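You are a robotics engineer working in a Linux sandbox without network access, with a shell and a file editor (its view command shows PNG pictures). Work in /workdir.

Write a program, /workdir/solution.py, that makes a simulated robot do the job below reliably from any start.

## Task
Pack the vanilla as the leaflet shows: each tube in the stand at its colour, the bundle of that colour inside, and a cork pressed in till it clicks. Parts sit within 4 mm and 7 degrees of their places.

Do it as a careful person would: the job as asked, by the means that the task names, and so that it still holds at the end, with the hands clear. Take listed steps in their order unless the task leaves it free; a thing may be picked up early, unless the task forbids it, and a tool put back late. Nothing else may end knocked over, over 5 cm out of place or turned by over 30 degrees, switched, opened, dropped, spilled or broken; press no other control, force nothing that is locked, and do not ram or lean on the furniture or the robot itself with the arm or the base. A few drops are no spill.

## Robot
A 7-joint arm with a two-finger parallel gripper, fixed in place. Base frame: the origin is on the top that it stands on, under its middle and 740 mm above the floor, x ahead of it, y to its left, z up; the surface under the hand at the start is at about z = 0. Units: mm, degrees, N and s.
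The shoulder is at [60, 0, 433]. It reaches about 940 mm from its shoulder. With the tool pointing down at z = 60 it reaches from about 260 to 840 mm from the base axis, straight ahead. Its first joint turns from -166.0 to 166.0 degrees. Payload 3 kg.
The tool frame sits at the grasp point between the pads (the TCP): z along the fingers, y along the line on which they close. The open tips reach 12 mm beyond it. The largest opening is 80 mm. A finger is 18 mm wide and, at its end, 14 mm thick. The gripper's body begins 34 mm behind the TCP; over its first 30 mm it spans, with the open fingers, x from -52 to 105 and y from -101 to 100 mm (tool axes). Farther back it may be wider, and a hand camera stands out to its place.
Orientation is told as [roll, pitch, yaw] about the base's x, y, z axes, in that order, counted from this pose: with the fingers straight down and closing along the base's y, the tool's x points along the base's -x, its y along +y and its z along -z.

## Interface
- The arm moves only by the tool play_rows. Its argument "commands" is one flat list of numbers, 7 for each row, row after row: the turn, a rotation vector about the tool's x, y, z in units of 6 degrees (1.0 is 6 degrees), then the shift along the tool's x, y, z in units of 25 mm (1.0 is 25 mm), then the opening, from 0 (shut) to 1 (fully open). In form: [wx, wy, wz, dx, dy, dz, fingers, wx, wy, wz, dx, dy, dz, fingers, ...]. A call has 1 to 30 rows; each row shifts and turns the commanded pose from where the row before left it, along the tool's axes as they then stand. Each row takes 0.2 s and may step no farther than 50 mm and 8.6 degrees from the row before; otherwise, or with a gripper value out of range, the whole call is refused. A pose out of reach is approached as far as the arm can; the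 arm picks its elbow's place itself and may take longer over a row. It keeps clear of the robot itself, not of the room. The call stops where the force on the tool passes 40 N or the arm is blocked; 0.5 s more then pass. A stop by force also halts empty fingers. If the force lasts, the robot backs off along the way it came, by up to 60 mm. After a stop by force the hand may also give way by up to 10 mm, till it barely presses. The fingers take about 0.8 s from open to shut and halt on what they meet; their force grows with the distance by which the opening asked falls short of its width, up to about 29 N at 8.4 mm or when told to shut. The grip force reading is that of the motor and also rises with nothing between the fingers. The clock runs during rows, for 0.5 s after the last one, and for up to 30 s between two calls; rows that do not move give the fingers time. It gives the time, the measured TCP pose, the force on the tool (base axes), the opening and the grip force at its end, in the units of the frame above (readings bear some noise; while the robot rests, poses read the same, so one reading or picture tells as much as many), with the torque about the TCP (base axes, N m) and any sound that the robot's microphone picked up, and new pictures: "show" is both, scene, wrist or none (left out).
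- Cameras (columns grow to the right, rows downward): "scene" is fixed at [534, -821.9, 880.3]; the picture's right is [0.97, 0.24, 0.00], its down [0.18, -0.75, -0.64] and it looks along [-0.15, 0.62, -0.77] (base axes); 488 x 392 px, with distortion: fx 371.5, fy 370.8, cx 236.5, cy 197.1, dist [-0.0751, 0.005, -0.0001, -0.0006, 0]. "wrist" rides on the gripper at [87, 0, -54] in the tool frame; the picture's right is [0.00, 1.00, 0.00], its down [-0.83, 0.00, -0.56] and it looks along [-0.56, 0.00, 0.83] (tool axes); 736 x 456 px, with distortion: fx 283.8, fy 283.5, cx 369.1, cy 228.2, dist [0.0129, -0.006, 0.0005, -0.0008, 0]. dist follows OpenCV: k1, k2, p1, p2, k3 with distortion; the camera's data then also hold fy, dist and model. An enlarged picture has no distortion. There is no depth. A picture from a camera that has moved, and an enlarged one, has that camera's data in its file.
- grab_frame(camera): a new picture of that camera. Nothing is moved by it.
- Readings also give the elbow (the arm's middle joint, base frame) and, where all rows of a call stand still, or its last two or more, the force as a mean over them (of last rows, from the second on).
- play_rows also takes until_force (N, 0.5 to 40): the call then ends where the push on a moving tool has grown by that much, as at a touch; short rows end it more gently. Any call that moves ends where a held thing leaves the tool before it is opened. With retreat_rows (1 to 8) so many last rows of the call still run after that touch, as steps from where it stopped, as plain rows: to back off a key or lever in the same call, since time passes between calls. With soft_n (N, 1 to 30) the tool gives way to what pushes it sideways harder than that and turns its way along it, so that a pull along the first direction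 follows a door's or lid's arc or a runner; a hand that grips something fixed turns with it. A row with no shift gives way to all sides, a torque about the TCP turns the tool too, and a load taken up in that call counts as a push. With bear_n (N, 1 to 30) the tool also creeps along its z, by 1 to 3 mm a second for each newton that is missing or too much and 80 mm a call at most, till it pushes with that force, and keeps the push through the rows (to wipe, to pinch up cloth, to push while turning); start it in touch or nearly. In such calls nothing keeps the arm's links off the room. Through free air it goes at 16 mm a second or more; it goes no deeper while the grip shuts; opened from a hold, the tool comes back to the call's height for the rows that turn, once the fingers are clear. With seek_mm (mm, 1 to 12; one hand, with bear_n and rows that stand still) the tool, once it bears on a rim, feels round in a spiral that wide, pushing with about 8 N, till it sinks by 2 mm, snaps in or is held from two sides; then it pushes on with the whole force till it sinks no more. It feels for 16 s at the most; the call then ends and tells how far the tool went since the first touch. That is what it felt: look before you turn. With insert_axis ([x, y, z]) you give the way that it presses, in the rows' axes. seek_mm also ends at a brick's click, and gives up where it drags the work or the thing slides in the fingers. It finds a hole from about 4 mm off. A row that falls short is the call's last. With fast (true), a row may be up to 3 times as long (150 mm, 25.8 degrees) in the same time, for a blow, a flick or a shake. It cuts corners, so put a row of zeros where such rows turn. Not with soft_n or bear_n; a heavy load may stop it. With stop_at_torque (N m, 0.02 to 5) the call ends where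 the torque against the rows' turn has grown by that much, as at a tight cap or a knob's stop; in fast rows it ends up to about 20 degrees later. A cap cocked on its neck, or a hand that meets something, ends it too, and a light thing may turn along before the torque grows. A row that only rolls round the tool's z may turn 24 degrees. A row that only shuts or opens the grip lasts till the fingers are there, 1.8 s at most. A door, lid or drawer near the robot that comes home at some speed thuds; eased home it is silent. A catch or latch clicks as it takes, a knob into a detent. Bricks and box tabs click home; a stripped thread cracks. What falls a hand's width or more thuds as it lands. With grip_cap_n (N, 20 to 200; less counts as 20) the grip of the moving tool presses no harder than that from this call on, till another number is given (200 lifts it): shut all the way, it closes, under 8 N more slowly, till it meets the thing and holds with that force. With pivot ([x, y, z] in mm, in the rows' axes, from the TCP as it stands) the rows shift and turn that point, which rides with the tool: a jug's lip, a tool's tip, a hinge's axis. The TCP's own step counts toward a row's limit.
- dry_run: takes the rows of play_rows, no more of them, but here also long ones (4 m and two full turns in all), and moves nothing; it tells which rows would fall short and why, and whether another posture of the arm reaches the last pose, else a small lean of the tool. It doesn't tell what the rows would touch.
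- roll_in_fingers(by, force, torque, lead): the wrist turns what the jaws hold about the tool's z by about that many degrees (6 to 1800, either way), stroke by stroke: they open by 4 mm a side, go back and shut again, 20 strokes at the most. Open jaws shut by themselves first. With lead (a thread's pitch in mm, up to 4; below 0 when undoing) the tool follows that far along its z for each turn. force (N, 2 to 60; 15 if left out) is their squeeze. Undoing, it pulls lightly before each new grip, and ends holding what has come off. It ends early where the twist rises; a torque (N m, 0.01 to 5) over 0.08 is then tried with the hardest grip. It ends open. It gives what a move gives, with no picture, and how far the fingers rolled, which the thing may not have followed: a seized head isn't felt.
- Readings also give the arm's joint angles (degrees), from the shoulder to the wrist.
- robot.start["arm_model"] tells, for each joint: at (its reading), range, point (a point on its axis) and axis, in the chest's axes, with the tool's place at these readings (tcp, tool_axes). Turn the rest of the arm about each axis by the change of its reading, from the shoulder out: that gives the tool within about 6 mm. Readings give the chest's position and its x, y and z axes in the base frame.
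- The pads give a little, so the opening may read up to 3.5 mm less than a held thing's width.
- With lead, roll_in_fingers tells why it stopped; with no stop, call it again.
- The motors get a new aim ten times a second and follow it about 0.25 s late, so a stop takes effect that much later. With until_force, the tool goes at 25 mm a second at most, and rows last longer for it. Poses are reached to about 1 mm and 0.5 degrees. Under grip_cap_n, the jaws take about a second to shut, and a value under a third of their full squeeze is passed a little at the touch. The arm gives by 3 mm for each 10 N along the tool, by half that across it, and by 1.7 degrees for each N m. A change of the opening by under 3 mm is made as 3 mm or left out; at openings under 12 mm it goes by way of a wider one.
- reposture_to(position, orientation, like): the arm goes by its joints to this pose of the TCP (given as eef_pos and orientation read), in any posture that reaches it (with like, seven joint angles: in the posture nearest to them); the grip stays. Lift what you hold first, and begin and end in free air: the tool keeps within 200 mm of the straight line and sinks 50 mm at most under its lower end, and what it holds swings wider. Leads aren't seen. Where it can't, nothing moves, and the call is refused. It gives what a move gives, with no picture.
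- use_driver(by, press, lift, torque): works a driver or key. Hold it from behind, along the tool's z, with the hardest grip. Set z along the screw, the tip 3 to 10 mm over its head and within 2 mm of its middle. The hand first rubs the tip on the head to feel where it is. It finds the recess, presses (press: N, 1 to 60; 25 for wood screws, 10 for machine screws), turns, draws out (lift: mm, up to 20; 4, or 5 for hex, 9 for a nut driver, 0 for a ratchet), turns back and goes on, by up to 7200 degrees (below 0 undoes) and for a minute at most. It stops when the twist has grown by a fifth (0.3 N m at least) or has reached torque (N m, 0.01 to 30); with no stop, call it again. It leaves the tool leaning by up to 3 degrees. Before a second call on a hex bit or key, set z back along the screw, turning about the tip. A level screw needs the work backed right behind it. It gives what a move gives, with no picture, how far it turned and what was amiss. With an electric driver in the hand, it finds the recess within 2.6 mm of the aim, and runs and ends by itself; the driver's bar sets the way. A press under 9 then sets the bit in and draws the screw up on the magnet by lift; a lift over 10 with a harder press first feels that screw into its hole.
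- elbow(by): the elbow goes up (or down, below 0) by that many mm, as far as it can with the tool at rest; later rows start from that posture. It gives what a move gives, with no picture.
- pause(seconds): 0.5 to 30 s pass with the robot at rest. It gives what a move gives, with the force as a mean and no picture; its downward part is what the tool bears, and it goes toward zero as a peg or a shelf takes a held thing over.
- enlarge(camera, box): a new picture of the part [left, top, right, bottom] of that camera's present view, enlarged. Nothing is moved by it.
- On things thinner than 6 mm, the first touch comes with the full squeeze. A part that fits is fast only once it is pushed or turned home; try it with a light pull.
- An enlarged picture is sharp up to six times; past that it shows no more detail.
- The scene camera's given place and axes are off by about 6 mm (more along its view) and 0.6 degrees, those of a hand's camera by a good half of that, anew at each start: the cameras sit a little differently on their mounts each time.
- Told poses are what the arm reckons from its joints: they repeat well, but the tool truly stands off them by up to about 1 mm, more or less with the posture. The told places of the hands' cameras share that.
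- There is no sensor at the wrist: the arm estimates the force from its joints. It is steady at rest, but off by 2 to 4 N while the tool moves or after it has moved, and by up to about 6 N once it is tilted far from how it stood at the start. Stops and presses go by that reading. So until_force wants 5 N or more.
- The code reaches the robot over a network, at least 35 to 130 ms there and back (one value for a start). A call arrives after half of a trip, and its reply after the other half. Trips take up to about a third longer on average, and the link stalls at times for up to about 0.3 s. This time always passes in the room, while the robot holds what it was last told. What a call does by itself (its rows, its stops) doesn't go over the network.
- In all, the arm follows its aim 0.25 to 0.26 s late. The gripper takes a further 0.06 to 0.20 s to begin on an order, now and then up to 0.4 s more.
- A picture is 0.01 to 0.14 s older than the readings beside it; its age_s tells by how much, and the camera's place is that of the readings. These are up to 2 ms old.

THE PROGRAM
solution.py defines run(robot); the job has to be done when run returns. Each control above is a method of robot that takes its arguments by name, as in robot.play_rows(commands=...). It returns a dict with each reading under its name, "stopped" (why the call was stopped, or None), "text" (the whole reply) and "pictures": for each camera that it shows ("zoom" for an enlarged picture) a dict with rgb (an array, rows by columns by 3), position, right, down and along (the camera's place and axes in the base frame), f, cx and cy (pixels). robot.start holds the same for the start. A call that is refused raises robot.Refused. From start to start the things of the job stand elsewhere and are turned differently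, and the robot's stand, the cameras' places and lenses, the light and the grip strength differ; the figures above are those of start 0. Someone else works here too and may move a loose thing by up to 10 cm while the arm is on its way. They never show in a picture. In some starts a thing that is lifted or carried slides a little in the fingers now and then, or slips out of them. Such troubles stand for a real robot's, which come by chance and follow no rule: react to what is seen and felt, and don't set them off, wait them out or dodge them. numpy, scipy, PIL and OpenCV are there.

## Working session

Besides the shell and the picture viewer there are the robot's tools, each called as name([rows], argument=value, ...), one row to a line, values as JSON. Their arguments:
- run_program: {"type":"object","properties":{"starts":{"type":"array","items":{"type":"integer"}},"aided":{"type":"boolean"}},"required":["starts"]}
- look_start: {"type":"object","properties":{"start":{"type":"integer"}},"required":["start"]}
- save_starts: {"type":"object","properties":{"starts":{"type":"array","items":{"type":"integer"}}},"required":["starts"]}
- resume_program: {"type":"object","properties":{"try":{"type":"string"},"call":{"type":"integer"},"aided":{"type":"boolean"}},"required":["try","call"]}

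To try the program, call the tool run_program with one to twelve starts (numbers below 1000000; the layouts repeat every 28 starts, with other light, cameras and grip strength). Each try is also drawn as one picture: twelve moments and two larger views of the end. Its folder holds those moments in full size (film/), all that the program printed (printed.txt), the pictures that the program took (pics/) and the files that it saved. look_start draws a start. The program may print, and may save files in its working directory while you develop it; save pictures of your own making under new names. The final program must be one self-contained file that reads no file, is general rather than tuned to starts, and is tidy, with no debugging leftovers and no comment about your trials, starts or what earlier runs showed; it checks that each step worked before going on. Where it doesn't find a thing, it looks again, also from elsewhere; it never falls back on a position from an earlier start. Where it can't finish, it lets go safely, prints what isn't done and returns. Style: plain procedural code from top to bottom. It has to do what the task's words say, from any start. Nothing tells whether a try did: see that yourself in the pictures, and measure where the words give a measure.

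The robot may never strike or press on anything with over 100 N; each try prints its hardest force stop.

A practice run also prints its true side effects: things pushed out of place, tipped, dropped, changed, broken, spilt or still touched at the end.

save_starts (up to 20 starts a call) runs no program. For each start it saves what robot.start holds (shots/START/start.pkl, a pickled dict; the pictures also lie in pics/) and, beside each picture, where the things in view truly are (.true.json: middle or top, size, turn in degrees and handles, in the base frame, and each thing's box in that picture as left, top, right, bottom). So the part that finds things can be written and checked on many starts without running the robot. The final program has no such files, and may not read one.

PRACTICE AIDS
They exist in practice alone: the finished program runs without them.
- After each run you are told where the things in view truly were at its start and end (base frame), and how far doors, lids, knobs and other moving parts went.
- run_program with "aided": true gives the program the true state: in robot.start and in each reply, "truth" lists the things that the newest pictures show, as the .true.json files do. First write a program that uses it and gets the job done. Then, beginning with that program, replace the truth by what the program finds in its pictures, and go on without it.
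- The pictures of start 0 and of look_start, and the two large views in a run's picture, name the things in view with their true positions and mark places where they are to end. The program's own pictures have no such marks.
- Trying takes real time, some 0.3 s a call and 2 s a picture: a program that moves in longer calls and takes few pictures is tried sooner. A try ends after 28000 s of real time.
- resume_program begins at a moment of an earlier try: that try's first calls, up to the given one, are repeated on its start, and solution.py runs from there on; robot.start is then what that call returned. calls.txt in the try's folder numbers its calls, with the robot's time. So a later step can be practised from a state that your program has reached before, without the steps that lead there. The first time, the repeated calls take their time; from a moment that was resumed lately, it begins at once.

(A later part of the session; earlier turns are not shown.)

```bash
cd /workdir; cat src/10_geom* src/20_arm*
```

```text
import itertools
from types import SimpleNamespace

import cv2
import numpy as np
from scipy import ndimage, optimize
from scipy.spatial.transform import Rotation

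UP = np.array([0.0, 0.0, 1.0])
DOWN_AXES = np.diag([-1.0, 1.0, -1.0])


def turn(axis, angle):
    """Rotation matrices about axis 0, 1 or 2, by angles in radians."""
    angle = np.asarray(angle, float)
    i, j = (axis + 1) % 3, (axis + 2) % 3
    m = np.zeros(angle.shape + (3, 3))
    m[..., axis, axis] = 1
    m[..., i, i] = m[..., j, j] = np.cos(angle)
    m[..., j, i] = np.sin(angle)
    m[..., i, j] = -m[..., j, i]
    return m


def frame(origin=(0, 0, 0), axes=np.eye(3)):
    """Poses as 4 x 4 matrices."""
    origin, axes = np.asarray(origin, float), np.asarray(axes, float)
    pose = np.zeros(np.broadcast_shapes(origin.shape[:-1], axes.shape[:-2]) + (4, 4))
    pose[..., :3, :3], pose[..., :3, 3], pose[..., 3, 3] = axes, origin, 1
    return pose


def along(origin, axis):
    """A pose whose z lies along the axis and whose y is level."""
    axis = np.asarray(axis, float)
    lean = np.arctan2(np.hypot(axis[..., 0], axis[..., 1]), axis[..., 2])
    return frame(origin, turn(2, np.arctan2(axis[..., 1], axis[..., 0])) @ turn(1, lean))


def aligned(pose, goal):
    """The pose brought to the goal's origin and, by the least turn, to its z axis."""
    least = Rotation.align_vectors([goal[:3, 2]], [pose[:3, 2]])[0].as_matrix()
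    return frame(goal[:3, 3], least @ pose[:3, :3])


def apply(pose, points):
    return np.asarray(points, float) @ np.swapaxes(pose[..., :3, :3], -1, -2) + pose[..., None, :3, 3]


def shifted(pose, by):
    pose = np.array(pose)
    pose[..., :3, 3] += by
    return pose


def rotation_vector(axes):
    return Rotation.from_matrix(axes.reshape(-1, 3, 3)).as_rotvec().reshape(axes.shape[:-1])


def roll_pitch_yaw(axes):
    yaw = np.arctan2(axes[1, 0], axes[0, 0])
    rest = turn(2, -yaw) @ axes
    return np.degrees([np.arctan2(-rest[1, 2], rest[1, 1]), np.arctan2(-rest[2, 0], rest[0, 0]), yaw])


def norm(vectors):
    return np.linalg.norm(vectors, axis=-1)


def apart(a, b):
    """How far two poses differ: their distance, with each degree of turn counted as a millimetre."""
    return norm(a[..., :3, 3] - b[:3, 3]) + np.degrees(norm(rotation_vector(a[..., :3, :3] @ b[:3, :3].T)))


def skin(low, high, pitch):
    """Points over the faces of a box."""
    ticks = [np.linspace(a, b, int(np.ceil((b - a) / pitch)) + 1) for a, b in zip(low, high)]
    points = np.array(list(itertools.product(*ticks)))
    return points[(np.isclose(points, low) | np.isclose(points, high)).any(1)]


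def rings(heights, radius, count=48):
    """Points on circles about the z axis."""
    angles = np.linspace(0, 2 * np.pi, count, endpoint=False)
    return np.array([[radius * np.cos(a), radius * np.sin(a), z] for z in heights for a in angles])


def balls(points, radius):
    return np.column_stack([points, np.full(len(points), float(radius))])
SHOULDER = np.array([60.0, 0.0, 433.0])
UPPER_ARM, FOREARM, WRIST = np.array([[82.5, 0, 316], [-82.5, 0, 384], [-88, 0, 207]])
LIMITS = np.radians([[-164, 164], [-99, 99], [-164, 164], [22, 174], [-164, 164], [-33, 140], [-209, 119]])
ELBOW_BALLS = np.array([[0, -55, 0, 70], [0, 55, 0, 70], [-55, 0, 50, 80]])
FOREARM_BALLS = np.array([[0, 0, -290, 66], [0, 0, -245, 66], [0, 30, -200, 62], [0, 65, -160, 52], [0, 80, -110, 50],
                          [0, 85, -55, 54], [0, 80, 0, 64], [0, 35, 0, 66], [0, -5, 0, 62]])
WRIST_BALLS = np.array([[-45, 0, 0, 64], [-88, 0, -45, 60], [-88, 0, 0, 60], [-88, 0, 35, 56], [-88, 0, 65, 54]])
HAND_BALLS = np.vstack([
    balls(skin([-19, -101, -62], [19, 101, -35], 14), 3), balls(skin([-26, -101, -96], [26, 101, -76], 21), 6),
    balls(skin([-50, -15, -90], [-50, 15, -47], 15), 5), balls(skin([-28, -85, -145], [28, -45, -115], 21), 7),
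    balls(rings([-112], 38, 16), 9), balls(skin([0, 50, -110], [0, 98, -110], 16), 14),
    balls(np.linspace([35, 0, -95], [80, 0, -70], 5), 11), [[87, -7, -60, 23], [87, 7, -60, 23]]])
FINGER_BALLS = np.vstack([balls(skin([-9, 0, -8], [9, 14, 12], 10), 0), balls(skin([-10, 8, -20], [10, 21, -20], 10), 0),
                          balls(skin([-10, 8, -30], [10, 26, -30], 10), 0)])
CLEAR = 40.0


def chain(q):
    """The links' axes, the elbow, the wrist and the tool's pose at these joint angles."""
    axes = [turn(2, q[..., 0])]
    for k in range(1, 7):
        axes.append(axes[-1] @ turn(2 - k % 2, q[..., k]))
    elbow = SHOULDER + axes[2] @ UPPER_ARM
    wrist = elbow + axes[3] @ FOREARM
    return axes, elbow, wrist, frame(wrist + axes[5] @ WRIST, axes[6])


def tool_at(q):
    return chain(q)[3]


def postures(tools):
    """Joint angles for each tool pose over a sweep of the last joint; NaN where there are none."""
    last = np.arange(LIMITS[6, 0] + 0.1, LIMITS[6, 1] - 0.1, 0.06)
    sixth = tools[:, None, :3, :3] @ turn(2, -last)
    reach = tools[:, None, :3, 3] - sixth @ WRIST - SHOULDER
    a, b = norm(UPPER_ARM), norm(FOREARM)
    straight = np.arctan2(UPPER_ARM[0], UPPER_ARM[2]) - np.arctan2(FOREARM[0], FOREARM[2])
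    seen6 = np.einsum("...ji,...j->...i", sixth, reach)
    with np.errstate(invalid="ignore"):
        q4 = straight + np.arccos((norm(reach) ** 2 - a * a - b * b) / (2 * a * b))
        seen4 = FOREARM + turn(1, -q4) @ UPPER_ARM
        twist = np.arcsin(-seen6[..., 1] / seen4[..., 0])
    found = []
    for q5 in (twist, np.pi - twist):
        q6 = np.arctan2(np.cos(q5) * seen4[..., 0], seen4[..., 2]) - np.arctan2(seen6[..., 0], seen6[..., 2])
        third = sixth @ turn(1, -q6) @ turn(2, -q5) @ turn(1, -q4)
        for s in (1, -1):
            q1 = np.arctan2(s * third[..., 1, 2], s * third[..., 0, 2])
            q2 = s * np.arccos(np.clip(third[..., 2, 2], -1, 1))
            q3 = np.arctan2(s * third[..., 2, 1], -s * third[..., 2, 0])
            found.append(np.stack(np.broadcast_arrays(q1, q2, q3, q4, q5, q6, last), -1))
    middle = LIMITS.mean(1)
    return (np.concatenate(found, 1) - middle + np.pi) % (2 * np.pi) - np.pi + middle


def follow(q, goal):
    """The joint angles after a short straight move to the goal, by the least joint motion, as the arm does it."""
    for _ in range(4):
        axes, elbow, wrist, tool = chain(q)
        tip = tool[..., :3, 3]
        spins = [axes[k][..., 2 - k % 2] for k in range(7)]
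        hubs = [SHOULDER, SHOULDER, SHOULDER, elbow, wrist, wrist, tip]
        rates = np.stack([np.concatenate([np.cross(s, tip - h) / 1000, s], -1) for s, h in zip(spins, hubs)], -1)
        across = np.swapaxes(rates, -1, -2)
        twist = rotation_vector(goal[..., :3, :3] @ np.swapaxes(tool[..., :3, :3], -1, -2))
        error = np.concatenate([(goal[..., :3, 3] - tip) / 1000, twist], -1)
        step = across @ np.linalg.solve(rates @ across + 1e-5 * np.eye(6), error[..., None])
        q = q + np.clip(step[..., 0], -0.25, 0.25)
    return q


def strain(q):
    """How awkward a posture is; endless beyond the joints' limits."""
    room = np.minimum(q - LIMITS[:, 0], LIMITS[:, 1] - q)
    cost = (np.maximum(0, 1 - room / 0.35) ** 2).sum(-1) * 2 + 0.25 * q[..., 2] ** 2 + 0.2 * q[..., 4] ** 2
    return np.where((room > 0.04).all(-1), cost, np.inf)


def solid(pose, half, radius=0.0):
    """An obstacle: a box, rounded about its z by the radius."""
    return np.linalg.inv(pose), np.array(half, float), radius, pose[:3, 3], np.abs(pose[:3, :3]) @ np.add(half, [radius, radius, 0])


def clearance(points, radii, solids):
    """For each set of balls, the least distance to the solids, up to CLEAR."""
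    flat = points.reshape(-1, 3)
    radii = np.broadcast_to(radii, points.shape[:-1]).reshape(-1)
    least = np.full(len(flat), CLEAR)
    x, y, z, reach = *np.array(flat.T), radii + CLEAR
    for inverse, half, radius, centre, extent in solids:
        near = np.flatnonzero(z - reach < centre[2] + extent[2])
        near = near[np.abs(x[near] - centre[0]) < extent[0] + reach[near]]
        near = near[np.abs(y[near] - centre[1]) < extent[1] + reach[near]]
        out = np.abs(apply(inverse, flat[near])) - half
        side = norm(np.maximum(out[:, :2], 0)) + np.minimum(out[:, :2].max(1), 0) - radius
        gap = np.where((side > 0) & (out[:, 2] > 0), np.hypot(side, out[:, 2]), np.maximum(side, out[:, 2]))
        least[near] = np.minimum(least[near], gap - radii[near])
    return least.reshape(points.shape[:-1]).min(-1, initial=CLEAR)


def hand_shape(opening, load=np.zeros((0, 4))):
    finger = FINGER_BALLS + [0, opening / 2, 0, 0]
    return np.vstack([HAND_BALLS, finger, finger * [1, -1, 1, 1], load])


def hand_clearance(tools, shape, solids):
    return clearance(apply(tools, shape[:, :3]), shape[:, 3], solids)


def arm_clearance(q, solids):
    axes, elbow, wrist, _ = chain(q)
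    parts = (ELBOW_BALLS, elbow, 3), (FOREARM_BALLS, wrist, 4), (WRIST_BALLS, wrist, 5)
    points = np.concatenate([apply(frame(origin, axes[k]), part[:, :3]) for part, origin, k in parts], -2)
    return clearance(points, np.concatenate([part[:, 3] for part, _, _ in parts]), solids)


def whole_clearance(q, shape, solids):
    return np.minimum(hand_clearance(tool_at(q), shape, solids), arm_clearance(q, solids))


def cramp(room):
    """The cost of having only this much room; endless where things touch."""
    return np.where(room > 1, 3 * np.maximum(0, 1 - room / 20) ** 2 + 0.3 * (1 - room / CLEAR), np.inf)


def rate_poses(tools, shape, solids, near, legs=()):
    """For each tool pose: a cost, and the best posture at the far end of the first leg.

    The legs are straight moves from the poses that have to be possible too."""
    costs, entries = np.full(len(tools), np.inf), np.zeros((len(tools), 7))
    legs = [np.broadcast_to(leg, (len(tools), 3)) for leg in legs]
    room = hand_clearance(tools, shape, solids)
    for leg, share in itertools.product(legs, (0.25, 0.5, 0.75, 1)):
        free = room > 1
        room[free] = np.minimum(room[free], hand_clearance(shifted(tools[free], share * leg[free]), shape, solids))
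    free = np.flatnonzero(room > 1)
    q = postures(tools[free])
    cost = np.nan_to_num(strain(q) + 0.15 * norm(q - near), nan=np.inf, posinf=np.inf)
    valid = np.isfinite(cost)
    cost[valid] += cramp(arm_clearance(q[valid], solids))
    best = np.argsort(cost, 1)[:, :12:3]
    row, column = np.nonzero(np.isfinite(np.take_along_axis(cost, best, 1)))
    if not len(row):
        return costs, entries
    index, chosen = free[row], q[row, best[row, column]]
    worst, q = strain(chosen) + cramp(arm_clearance(chosen, solids)), chosen
    for leg in legs[::-1]:
        q = chosen
        for share in (1 / 3, 2 / 3, 1):
            goal = shifted(tools[index], share * leg[index])
            q = follow(q, goal)
            missed = norm(tool_at(q)[:, :3, 3] - goal[:, :3, 3]) > 1
            worst = np.maximum(worst, np.where(missed, np.inf, strain(q) + cramp(arm_clearance(q, solids))))
    total = worst + cramp(room[index]) + 0.15 * norm(q - near)
    order = np.argsort(-total)
    costs[index[order]], entries[index[order]] = total[order], q[order]
    return costs, entries


def joint_path(start, goal, shape, solids, chance):
    """Postures that lead from start to goal in straight joint moves clear of the solids; none if there is no way."""
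    ends = np.array([start, goal])
    end_room, end_tips = whole_clearance(ends, shape, solids), tool_at(ends)[:, :3, 3]

    def passable(a, b, wanted):
        q = np.linspace(a, b, int(np.abs(b - a).max() / 0.025) + 2)
        tools = tool_at(q)
        way = norm(tools[:, None, :3, 3] - end_tips) + 100 * np.abs(q[:, None] - ends).max(-1)
        needed = np.minimum(wanted, (end_room - 1.5 + 0.12 * way).min(1))
        return all((whole_clearance(q[part], shape, solids) >= needed[part]).all() for part in (np.s_[::5], np.s_[:]))

    def raised(q, height):
        for _ in range(int(height / 40)):
            higher = follow(q, shifted(tool_at(q), 40 * UP))
            q = higher if np.isfinite(strain(higher)) else q
        return q

    for wanted in (30, 15, 6):
        if passable(start, goal, wanted):
            return [goal]
        leaves = [[]] + [[q] for q in (raised(start, h) for h in (80, 160, 280)) if passable(start, q, wanted)]
        enters = [[]] + [[q] for q in (raised(goal, h) for h in (80, 160, 280)) if passable(q, goal, wanted)]
        ways = [[start] + a + b + [goal] for a in leaves for b in enters if a or b]
        for _ in range(60):
            via = start + chance.uniform(0.2, 0.8) * (goal - start) + chance.normal([0, -0.3, 0, -0.2, 0, 0, 0], 0.35)
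            if np.isfinite(strain(via)):
                ways.append([start] + leaves[chance.integers(len(leaves))] + [via] + enters[chance.integers(len(enters))] + [goal])
        for way in sorted(ways, key=lambda way: norm(np.diff(way, axis=0)).sum() + 0.3 * len(way)):
            if all(passable(a, b, wanted) for a, b in zip(way, way[1:])):
                return way[1:]
    return []
```

```bash
cd /workdir; cat src/30_sight*
```

```text
COLOURS = ("red", "yellow", "green", "blue")
WOOD = np.array([0.19, -0.34, 4.4])
PALETTE = {  # log(red / green), log(blue / green) and log brightness of each kind of surface
    "red": [(1.05, -0.1, 4.0), (0.85, -0.15, 2.9), (0.65, -0.1, 4.1), (0.62, -0.14, 3.3), (0.48, -0.08, 4.4)],
    "yellow": [(0.16, -1.25, 4.3), (0.12, -1.0, 3.3), (0.14, -0.85, 3.9)],
    "green": [(-0.55, -0.5, 3.9), (-0.55, -0.5, 3.0), (-0.28, -0.3, 3.9), (-0.3, -0.35, 3.3)],
    "blue": [(-0.45, 0.55, 4.0), (-0.45, 0.45, 3.0), (-0.28, 0.32, 4.1), (-0.35, 0.25, 3.4)],
    "lid": [(0.23, -0.12, 3.7), (0.3, -0.23, 3.55), (0.13, -0.04, 3.95), (0.33, -0.23, 3.95), (0.09, -0.03, 4.15)],
    "bark": [(0.4, -0.5, 3.1), (0.31, -0.42, 2.75), (0.3, -0.2, 3.0)],
    "black": [(0.0, 0.0, 2.1)],
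    "pale": [(0.0, -0.03, 5.3), (0.0, -0.03, 4.7), (0.03, -0.14, 4.5)],
    "orange": [(0.5, -1.2, 4.4), (0.45, -0.9, 4.6)],
    "wood": [(0.19, -0.34, 4.7), (0.19, -0.35, 4.25), (0.19, -0.36, 3.75), (0.3, -0.5, 4.2)],
    "grey": [(-0.02, 0.04, 3.9), (-0.02, 0.04, 3.2), (-0.26, -0.04, 4.2), (-0.26, -0.04, 3.5)]}
MIXES = {"brown": ("lid", "bark"), "gloss": ("lid", "grey"), "glass": COLOURS + ("lid", "pale", "grey")}
SHADES = {  # finer shades, which tell a cork's head from the table and its shadows
    "top": [(0.31, -0.23, 3.55), (0.25, -0.16, 3.65), (0.19, -0.08, 3.88), (0.1, -0.03, 4.15), (0.04, -0.01, 4.55),
            (0.17, -0.13, 3.45)],
    "rim": [(0.24, -0.48, 2.95), (0.33, -0.54, 2.85), (0.42, -0.5, 3.05), (0.33, -0.42, 3.35), (0.38, -0.33, 3.3),
            (0.26, -0.36, 2.85), (0.3, -0.3, 3.75)],
    "table": [(0.15, -0.24, 4.65), (0.19, -0.34, 4.6), (0.2, -0.34, 4.15), (0.15, -0.26, 4.1), (0.18, -0.34, 3.65),
              (0.24, -0.42, 4.45), (0.23, -0.43, 3.9)],
    "grey": [(0.0, 0.0, 3.2), (0.0, 0.0, 3.7), (0.04, -0.12, 3.6), (0.02, -0.1, 4.1), (0.02, -0.11, 4.55), (0.01, -0.04, 5.0)]}
TINTS = list(PALETTE) + list(MIXES) + ["top", "head", "dark"]
PAD = np.array([[-8.8, 41, -5.6], [-8.8, 48, -5.6], [9, 48, -5.6], [9, 49.1, -5.6], [9, 49.1, 9.5], [9, 41, 9.5]])  # when fully open
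PIVOT = frame([0, 42, 93])  # the TCP in the wrist camera's axes
HOLES = dict(zip(COLOURS, (-99.0, -33.0, 33.0, 99.0)))
STAND_TOP, HOLE_FLOOR, TUBE_LENGTH, BUNDLE_LENGTH, TIE, CORK_HEIGHT = 34.0, 8.0, 150.0, 126.0, 33.5, 27.0
LEAFLET_LEAN = turn(0, np.radians(63))
LYING = turn(1, np.pi / 2)
RESTS = {  # the ways in which a thing can rest, before it is shifted and turned on the table
    "tube": [frame(), frame([0, 0, 15], LYING)],
    "bundle": [frame([0, 0, 22], LYING), frame([0, 0, 9], LYING), frame([0, 0, STAND_TOP + 9], LYING)],
    "cork": [frame(), frame([0, 0, CORK_HEIGHT], turn(1, np.pi)), frame([0, 0, 10], turn(1, np.radians(65))),
             frame([0, 0, 17], LYING)]}


def patch(tint, corners, count=4):
    """A flat face as (tint, points along its outline, the outline's steps), counter-clockwise from the front."""
    corners = np.array(corners, float)
    steps = (np.roll(corners, -1, 0) - corners) / count
    points = corners[:, None] + (np.arange(count)[:, None] + 0.5) * steps[:, None]
    return tint, points.reshape(-1, 3), np.repeat(steps, count, 0)


def drum(tint, low, high, radius, eye, ends=True, count=5):
    """The outline of a cylinder about z as seen from the eye; without ends, that of a band round it."""
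    bearing, height = np.arctan2(eye[:, 1:2], eye[:, :1]), eye[:, 2:]
    half = np.arccos(np.minimum(1, radius / (norm(eye[:, :2])[:, None] + 1e-6)))
    under = np.where(ends & (height < low), 2 * half - 2 * np.pi, 2 * half)
    over = np.where(ends & (height > high), 2 * np.pi - 2 * half, -2 * half)
    points, steps = [], []
    for start, sweep, z, rise, n in ((-half, under, low, 0, 10), (half, 0 * half, low, high - low, count),
                                     (half, over, high, 0, 10), (-half, 0 * half, high, low - high, count)):
        share = (np.arange(n) + 0.5) / n
        x, y = radius * np.cos(bearing + start + sweep * share), radius * np.sin(bearing + start + sweep * share)
        points.append(np.stack([x, y, z + rise * share + 0 * x], -1))
        steps.append(np.stack([-y * sweep, x * sweep, rise + 0 * x], -1) / n)
    return tint, np.concatenate(points, 1), np.concatenate(steps, 1)


def crosses(points, eye, low, high, radius):
    """Whether the lines of sight through these points pass through a cylinder about z."""
    eye, way = eye[:, None], points - eye[:, None]
    ends = np.sort([(z - eye[..., 2]) / (way[..., 2] + 1e-9) for z in (low, high)], 0)
    nearest = np.clip(-(way * eye)[..., :2].sum(-1) / (norm(way[..., :2]) ** 2 + 1e-9), *ends)
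    return norm((eye + nearest[..., None] * way)[..., :2]) < radius


def cork_faces(held, eye):
    """A cork's dark head and its top, less what the stem hides; in the fingers, the stem as well."""
    below, rise = eye[:, 2:] < 12, (eye[:, 2:] - 26) / norm(eye)[:, None]
    if held:
        head, stem = drum("brown", 13.2, 24.3, 17, eye), drum("wood", 0.9, 13.2, 11.5, eye)
        return [(0.6 * ~below, drum("brown", 13.2, 24.3, 17, eye, False)),
                (0.6 * (below & ~crosses(head[1], eye, 0.5, 12.6, 12.5)), head),
                (0.5 * (below | ~crosses(stem[1], eye, 12.6, 25, 17.5)), stem),
                (0.5 * (rise > 0), drum("gloss", 26.6, 26.7, 14.9, eye))]
    head = drum("head", 12.6, 25.5, 16.8, eye)
    _, points, steps = drum("wood", 0.5, 12.6, 11.7, eye)
    return [(0.8 * ~crosses(head[1], eye, 0.5, 12.6, 13.5), head),
            (0.8 * (below & crosses(points, eye, 12.6, 25, 14.5)), ("head", points, -steps)),
            (0.4 * (rise > 0.35), drum("top", 24, 25.5, 16.8, eye))]


def faces(thing, eye):
    """A thing's faces in its own axes, each with a weight; the first is the one to look for."""
    if thing.kind == "stand":
        mark = np.array([[-20, -34, STAND_TOP], [20, -34, STAND_TOP], [20, -23, STAND_TOP], [-20, -23, STAND_TOP]])
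        return ([(1, patch(colour, mark + [x, 0, 0])) for colour, x in HOLES.items()]
                + [(0.3, patch("black", rings([STAND_TOP - 1], 15.8, 16) + [x, 0, 0], 1)) for x in HOLES.values()])
    if thing.kind == "leaflet":
        return [(1, patch("pale", np.array([[-210, 0, 0], [210, 0, 0], [210, 297, 0], [-210, 297, 0]]) @ LEAFLET_LEAN.T, 10))]
    if thing.kind == "tube":
        return [(1, drum(thing.colour, 36, 66, 15, eye, False)), (0.35, drum("glass", 0, TUBE_LENGTH, 14.9, eye, count=12))]
    if thing.kind == "bundle":
        return ([(1, drum(thing.colour, z - 5.8, z + 5.8, 8.85, eye, False)) for z in (-TIE, TIE)]
                + [(0.3, drum("brown", 6 - TIE, TIE - 6, 8, eye, False))])
    if thing.kind == "cork":
        return cork_faces(thing.held, eye)
    if thing.kind == "pads":
        return [(np.arange(24) < 20, patch("dark", corners)) for corners in (PAD, PAD[::-1] * [1, -1, 1])]
    if thing.kind == "mug":
        return [(1, drum("pale", 0, 95, 39, eye))]
    return [(1, drum("orange", 25, 45, 33, eye))]


def outline(thing, poses, eye):
    """For each pose: points on the thing's edges, the way out across each, its length as seen, and the tints inside."""
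    eye = apply(np.linalg.inv(poses), [eye])[:, 0]
    parts = faces(thing, eye)
    points, steps = (np.concatenate([np.broadcast_to(face[k], (len(poses),) + face[k].shape[-2:]) for _, face in parts], 1)
                     for k in (1, 2))
    weights = np.concatenate([weight * np.ones((len(poses), face[1].shape[-2])) for weight, face in parts], 1)
    tints = np.concatenate([np.full(face[1].shape[-2], TINTS.index(face[0])) for _, face in parts])
    sight = points - eye[:, None]
    out = np.cross(sight / norm(sight)[..., None], steps) @ np.swapaxes(poses[:, :3, :3], -1, -2)
    return apply(poses, points), out / (norm(out)[..., None] + 1e-9), weights * norm(out), tints


def colour_features(rgb):
    logs = np.log(cv2.GaussianBlur(rgb.astype(np.float32), (0, 0), 0.6) + 6)
    return logs @ np.array([[1, 0, 1 / 3], [-1, -1, 1 / 3], [0, 1, 1 / 3]], np.float32)


def colour_cast(pictures):
    """How the camera and the light shift the colours, judged by the wooden table."""
    features = np.vstack([colour_features(picture["rgb"])[::6, ::6].reshape(-1, 3) for picture in pictures])
    middle = WOOD
    for _ in range(5):
        middle = np.median(features[(np.abs(features - middle) < [0.13, 0.15, 0.6]).all(1)], 0)
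    return middle - WOOD


def likeness(features, palette, scale, other):
    """For each kind of surface in the palette, a map of its share in the pixels; other weighs for all that is not in it."""
    planes, scale = np.moveaxis(features, -1, 0), np.float32(scale) * np.float32(6) ** 0.5
    planes = [plane / step for plane, step in zip(planes, scale)]

    def near(sample):
        return 1 / np.square(np.square(1 + sum((plane - value) ** 2 for plane, value in zip(planes, np.float32(sample) / scale))))

    maps = np.array([sum(map(near, samples)) for samples in palette.values()])
    maps /= maps.sum(0) + other
    return dict(zip(palette, maps))


def view_of(picture, cast, mount):
    """A picture as a pinhole view with a map of how much each pixel belongs to each tint."""
    rgb, f, centre = picture["rgb"], picture["f"], np.array([picture["cx"], picture["cy"]])
    if "dist" in picture:
        lens, plain = (np.array([[f, 0, centre[0]], [0, fy, centre[1]], [0, 0, 1]]) for fy in (picture["fy"], f))
        grid = cv2.initUndistortRectifyMap(lens, np.array(picture["dist"], float), None, plain, rgb.shape[1::-1], cv2.CV_32F)
        rgb = cv2.remap(rgb, *grid, cv2.INTER_LINEAR, borderMode=cv2.BORDER_REPLICATE)
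    features = colour_features(rgb) - cast.astype(np.float32)
    coarse, fine = likeness(features, PALETTE, [0.09, 0.09, 0.3], 0), likeness(features, SHADES, [0.035, 0.04, 0.17], 0.01)
    maps = np.array([*coarse.values(), *(sum(coarse[tint] for tint in mix) for mix in MIXES.values()),
                     fine["top"], fine["top"] + fine["rim"], np.clip(4.2 - features[..., 2], 0, 1)])
    axes = Rotation.from_matrix(np.column_stack([picture["right"], picture["down"], picture["along"]])).as_matrix()
    return SimpleNamespace(pose=frame(picture["position"], axes) @ mount, f=f, centre=centre, features=features, maps=maps,
                           planes=np.moveaxis(cv2.GaussianBlur(rgb.astype(np.float32), (0, 0), 0.6), -1, 0).copy())


def less_fingers(view, tool, opening):
    """The view with NaN in its maps where the fingers are."""
    mask = np.zeros_like(view.maps[0])
    for side, (low, high) in itertools.product((1, -1), (([-11, 0, -10], [12, 17, 15]), ([-12, 8, -34], [13, 30, -4]))):
        paint(mask, view, apply(tool, (skin(low, high, 99) + [0, opening / 2, 0]) * [1, side, 1]), np.nan)
    view.maps += mask
    return view


def pixels(view, points):
    seen = (points - view.pose[:3, 3]) @ view.pose[:3, :3]
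    return view.f * seen[..., :2] / np.maximum(seen[..., 2:], 1e-3) + view.centre


def grain(view, points):
    """The size of a pixel at these points."""
    return np.maximum((points - view.pose[:3, 3]) @ view.pose[:3, 2], 1) / view.f


def shares(view, tints, points):
    """How much the picture shows these tints at these points; NaN where they are out of sight."""
    u, v = np.moveaxis(pixels(view, points), -1, 0)
    return ndimage.map_coordinates(view.maps, [np.broadcast_to(tints, u.shape), v, u], order=1, cval=np.nan)


def colours(view, points):
    """The picture's red, green and blue at these points."""
    u, v = np.moveaxis(pixels(view, points), -1, 0)
    return np.stack([ndimage.map_coordinates(plane, [v, u], order=1, mode="nearest") for plane in view.planes], -1)


def unlike(a, b):
    """How clearly two colours differ, from 0 to 1, with more regard for hue than for brightness."""
    change = (a - b) / (a + b + 24)
    hue = change - change.mean(-1, keepdims=True)
    size = (change ** 2).mean(-1) + 9 * (hue ** 2).mean(-1)
    return size / (size + 0.08 ** 2)


def paint(image, view, points, value):
    """Fills the part of the image that the hull of these points covers."""
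    if (grain(view, points) > 10 / view.f).all():
        cv2.fillConvexPoly(image, cv2.convexHull(np.clip(pixels(view, points), -9000, 9000).astype(np.int32)), value)


def match(thing, poses, view, gap=0.8, plain=0.0):
    """For each pose: the mean contrast across the thing's edges, and the length of edge that is in sight.

    The contrast is that of the thing's own tints and, for the share given by plain, that of any two colours."""
    points, out, lengths, tints = outline(thing, poses, view.pose[:3, 3])
    out = out * np.maximum(gap, 1.5 * grain(view, points))[..., None]
    contrast = shares(view, tints, points - out) - shares(view, tints, points + 1.5 * out)
    if plain:
        contrast += plain * (unlike(colours(view, points - out), colours(view, points + out)) - contrast)
    seen = (lengths * np.isfinite(contrast)).sum(1)
    return np.nansum(lengths * contrast, 1) / (seen + 1e-6), seen


def edge_points(thing, pose, view, reach):
    """Model points, with the planes through the camera in which the picture shows their edges, and weights."""
    points, out, lengths, tints = outline(thing, pose[None], view.pose[:3, 3])
    points, out, lengths = points[0], out[0], lengths[0]
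    pitch = np.maximum(0.5 * grain(view, points), reach / 16)[:, None]
    offsets = np.arange(-22, 23) * pitch
    spots = points[:, None] + offsets[..., None] * out[:, None]
    drop = -4 * ndimage.gaussian_filter1d(shares(view, tints[:, None], spots), 1.6, axis=1, order=1, truncate=3)
    profile = ndimage.gaussian_filter1d(colours(view, spots), 1.0, axis=1)
    ahead, behind = (ndimage.shift(profile, [0, by, 0], order=0, mode="nearest") for by in (-2, 2))
    slope = norm(np.gradient(profile, axis=1))
    crest = slope >= ndimage.maximum_filter1d(slope, 3, axis=1)
    strength = np.nan_to_num(crest * unlike(ahead, behind) * np.clip(0.35 + 1.5 * drop, 0, 1))
    peak = (strength * np.exp(-0.5 * (offsets / np.maximum(reach, 3 * pitch)) ** 2)).argmax(1)[:, None]
    around = slope ** 3 * (np.abs(np.arange(45) - peak) <= 2) + 1e-12
    rays = points + out * ((around * offsets).sum(1) / around.sum(1))[:, None] - view.pose[:3, 3]
    normals = out - rays * ((out * rays).sum(1) / norm(rays) ** 2)[:, None]
    trust = np.clip(2.5 * np.take_along_axis(strength, peak, 1)[:, 0] - 0.15, 0, 1)
    weights = np.sqrt(lengths / 20) * trust / (0.25 + 0.3 * grain(view, points))
    return apply(np.linalg.inv(pose), points), normals @ view.pose[:3, :3], weights


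def nudge(values):
    """A small change of pose from three shifts and a rotation vector."""
    return frame(values[:3], Rotation.from_rotvec(values[3:]).as_matrix())


def fit(thing, pose, views, base, play, reach=5.0, mount_play=np.zeros(6)):
    """The pose that fits the thing's edges to the views, and the matching change to the camera's mount.

    The thing may shift and turn in the axes of base by about as much as play allows."""
    play = np.concatenate([play, mount_play])
    free, inner = np.flatnonzero(play), np.linalg.inv(base) @ pose

    def unpack(values):
        change = np.zeros(12)
        change[free] = values * play[free]
        return base @ nudge(change[:6]) @ inner, PIVOT @ nudge(change[6:]) @ np.linalg.inv(PIVOT)

    def misfit(values, edges):
        tried, mount = unpack(values)
        misses = [(apply(np.linalg.inv(view.pose @ mount) @ tried, points) * normals).sum(1) * weights
                  for view, (points, normals, weights) in zip(views, edges)]
        misses = np.concatenate(misses)
        return np.concatenate([misses / (1 + (misses / 0.3 / width) ** 2) ** 0.35, values])

    values = np.zeros(len(free))
    for width in (reach, reach, reach / 2, reach / 4, reach / 4):
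        pose, mount = unpack(values)
        moved = [SimpleNamespace(**{**vars(view), "pose": view.pose @ mount}) for view in views]
        edges = [edge_points(thing, pose, view, width) for view in moved]
        values = optimize.least_squares(misfit, values, args=(edges,), method="lm", xtol=1e-4, ftol=1e-4, max_nfev=150).x
    return unpack(values)


def upright(pose):
    return abs(pose[2, 2]) > 0.97


def key_point(thing):
    return faces(thing, np.array([[0.0, 0.0, 500.0]]))[0][1][1].reshape(-1, 3).mean(0) * (
        1 if thing.kind in ("stand", "leaflet") else UP)


def settle(thing, pose, view, loose=False):
    """Fits a resting thing to the view, as (evidence, contrast, pose); a loose fit lets it also lean or lie higher."""
    base = frame(apply(pose, [key_point(thing)])[0], turn(2, np.arctan2(pose[1, 2], pose[0, 2])))
    turns = thing.kind in ("stand", "leaflet") or not upright(pose)
    size = 10 if thing.kind == "leaflet" else 1
    play = [20, 20, 10 * loose, 0, 0.15 * loose, 0.3 * turns]
    pose = fit(thing, pose, [view], base, play, 3 + 2 * size)[0]
    contrast, seen = (value[0] for value in match(thing, pose[None], view, 0.8 * size))
    return (contrast - 0.3) * seen, contrast, pose


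def sightings(thing, view, hidden, possible):
    """Poses at which the view shows such a thing, as (evidence, contrast, pose), from the blobs of its tint."""
    size = {"leaflet": 10.0, "mug": 2.0, "orange": 2.0}.get(thing.kind, 1.0)
    key, eye = key_point(thing), view.pose[:3, 3]
    tint = TINTS.index(faces(thing, np.ones((1, 3)))[0][1][0])
    mask = cv2.morphologyEx(np.uint8(view.maps[tint] > (0.3 if thing.kind == "tube" else 0.55)), cv2.MORPH_CLOSE, np.ones((3, 3)))
    for other in hidden:
        points, out, _, tints = outline(other, other.pose[None], eye)
        if tint in tints and other.kind != "leaflet":
            paint(mask, view, (points + 3 * out)[0, tints == tint], 0)
    _, _, stats, middles = cv2.connectedComponentsWithStats(mask)
    grid = np.array([[x, y, 0] for x in range(-2, 3) for y in range(-2, 3)]) * 4.0 * size
    found = []
    for area, middle in zip(stats[1:, cv2.CC_STAT_AREA], middles[1:]):
        ray = view.pose[:3, :3] @ [*(middle - view.centre) / view.f, 1]
        for unusual, rest in enumerate(RESTS.get(thing.kind, [frame()])):
            spot = eye + ray * (apply(rest, [key])[0, 2] - eye[2]) / min(ray[2], -1e-3)
            if not 30 * size ** 2 < area * grain(view, spot) ** 2 < 2200 * size ** 2 or not possible(spot):
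                continue
            round_one = upright(rest) and thing.kind not in ("stand", "leaflet")
            poses = frame(axes=turn(2, np.linspace(0, 2 * np.pi, 1 if round_one else 90, endpoint=False))) @ rest
            poses = shifted(poses, spot - apply(poses, [key])[:, 0])
            if len(poses) > 1 and thing.kind != "leaflet":
                contrast, seen = match(thing, poses, view, 3.5)
                poses = poses[np.argsort(-(contrast - 0.1) * seen)[:12]]
            for spread, keep in ((1, 8), (0.35, 1)):
                poses = shifted(np.repeat(poses, len(grid), 0), np.tile(spread * grid, (len(poses), 1)))
                contrast, seen = match(thing, poses, view, (1 + 2.5 * spread) * size)
                poses = poses[np.argsort(-(contrast - 0.1) * seen)[:keep]]
            if contrast.max() < 0.3:
                continue
            evidence, contrast, pose = settle(thing, poses[0], view)
            found.append((evidence * (0.85 if unusual else 1), contrast, pose))
            if not upright(rest) and thing.kind != "cork" and contrast > 0.3 and grain(view, spot) < 1.2:
                evidence, contrast, pose = settle(thing, pose, view, loose=True)
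                found.append((evidence * 0.75, contrast, pose))
    return sorted(found, key=lambda sighting: -sighting[0])


def camera_shift(view, tool):
    """How far the camera sits from its told place, in its own axes, judged by the pads of the open fingers."""
    pads = SimpleNamespace(kind="pads")
    poses = shifted(np.tile(tool, (17 ** 3, 1, 1)), list(itertools.product(np.linspace(-12, 12, 17), repeat=3)))
    contrast, _ = match(pads, poses, view, 1.0, 0.3)
    fits = np.array([fit(pads, pose, [view], pose, [3, 3, 3, 0, 0, 0], 1.5)[0] for pose in poses[np.argsort(-contrast)[:4]]])
    return (tool - fits[match(pads, fits, view, 0.4, 0.3)[0].argmax()])[:3, 3] @ view.pose[:3, :3]


def stitched(tiles):
    """One picture from four enlarged quarters of the same view."""
    f = tiles[0]["f"]
    corner = np.array([tiles[0]["cx"], tiles[0]["cy"]])
    maps = [np.array([[f / t["f"], 0, corner[0] - t["cx"] * f / t["f"]], [0, f / t["f"], corner[1] - t["cy"] * f / t["f"]]]) for t in tiles]
    size = (maps[3] @ [*tiles[3]["rgb"].shape[1::-1], 1]).astype(int) - 3
    rgb = np.zeros((size[1], size[0], 3), np.uint8)
    for tile, matrix in zip(tiles, maps):
        cv2.warpAffine(tile["rgb"], matrix, size, rgb, cv2.INTER_LINEAR, cv2.BORDER_TRANSPARENT)
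    return {**tiles[3], "rgb": rgb, "f": f, "cx": corner[0], "cy": corner[1]}
```

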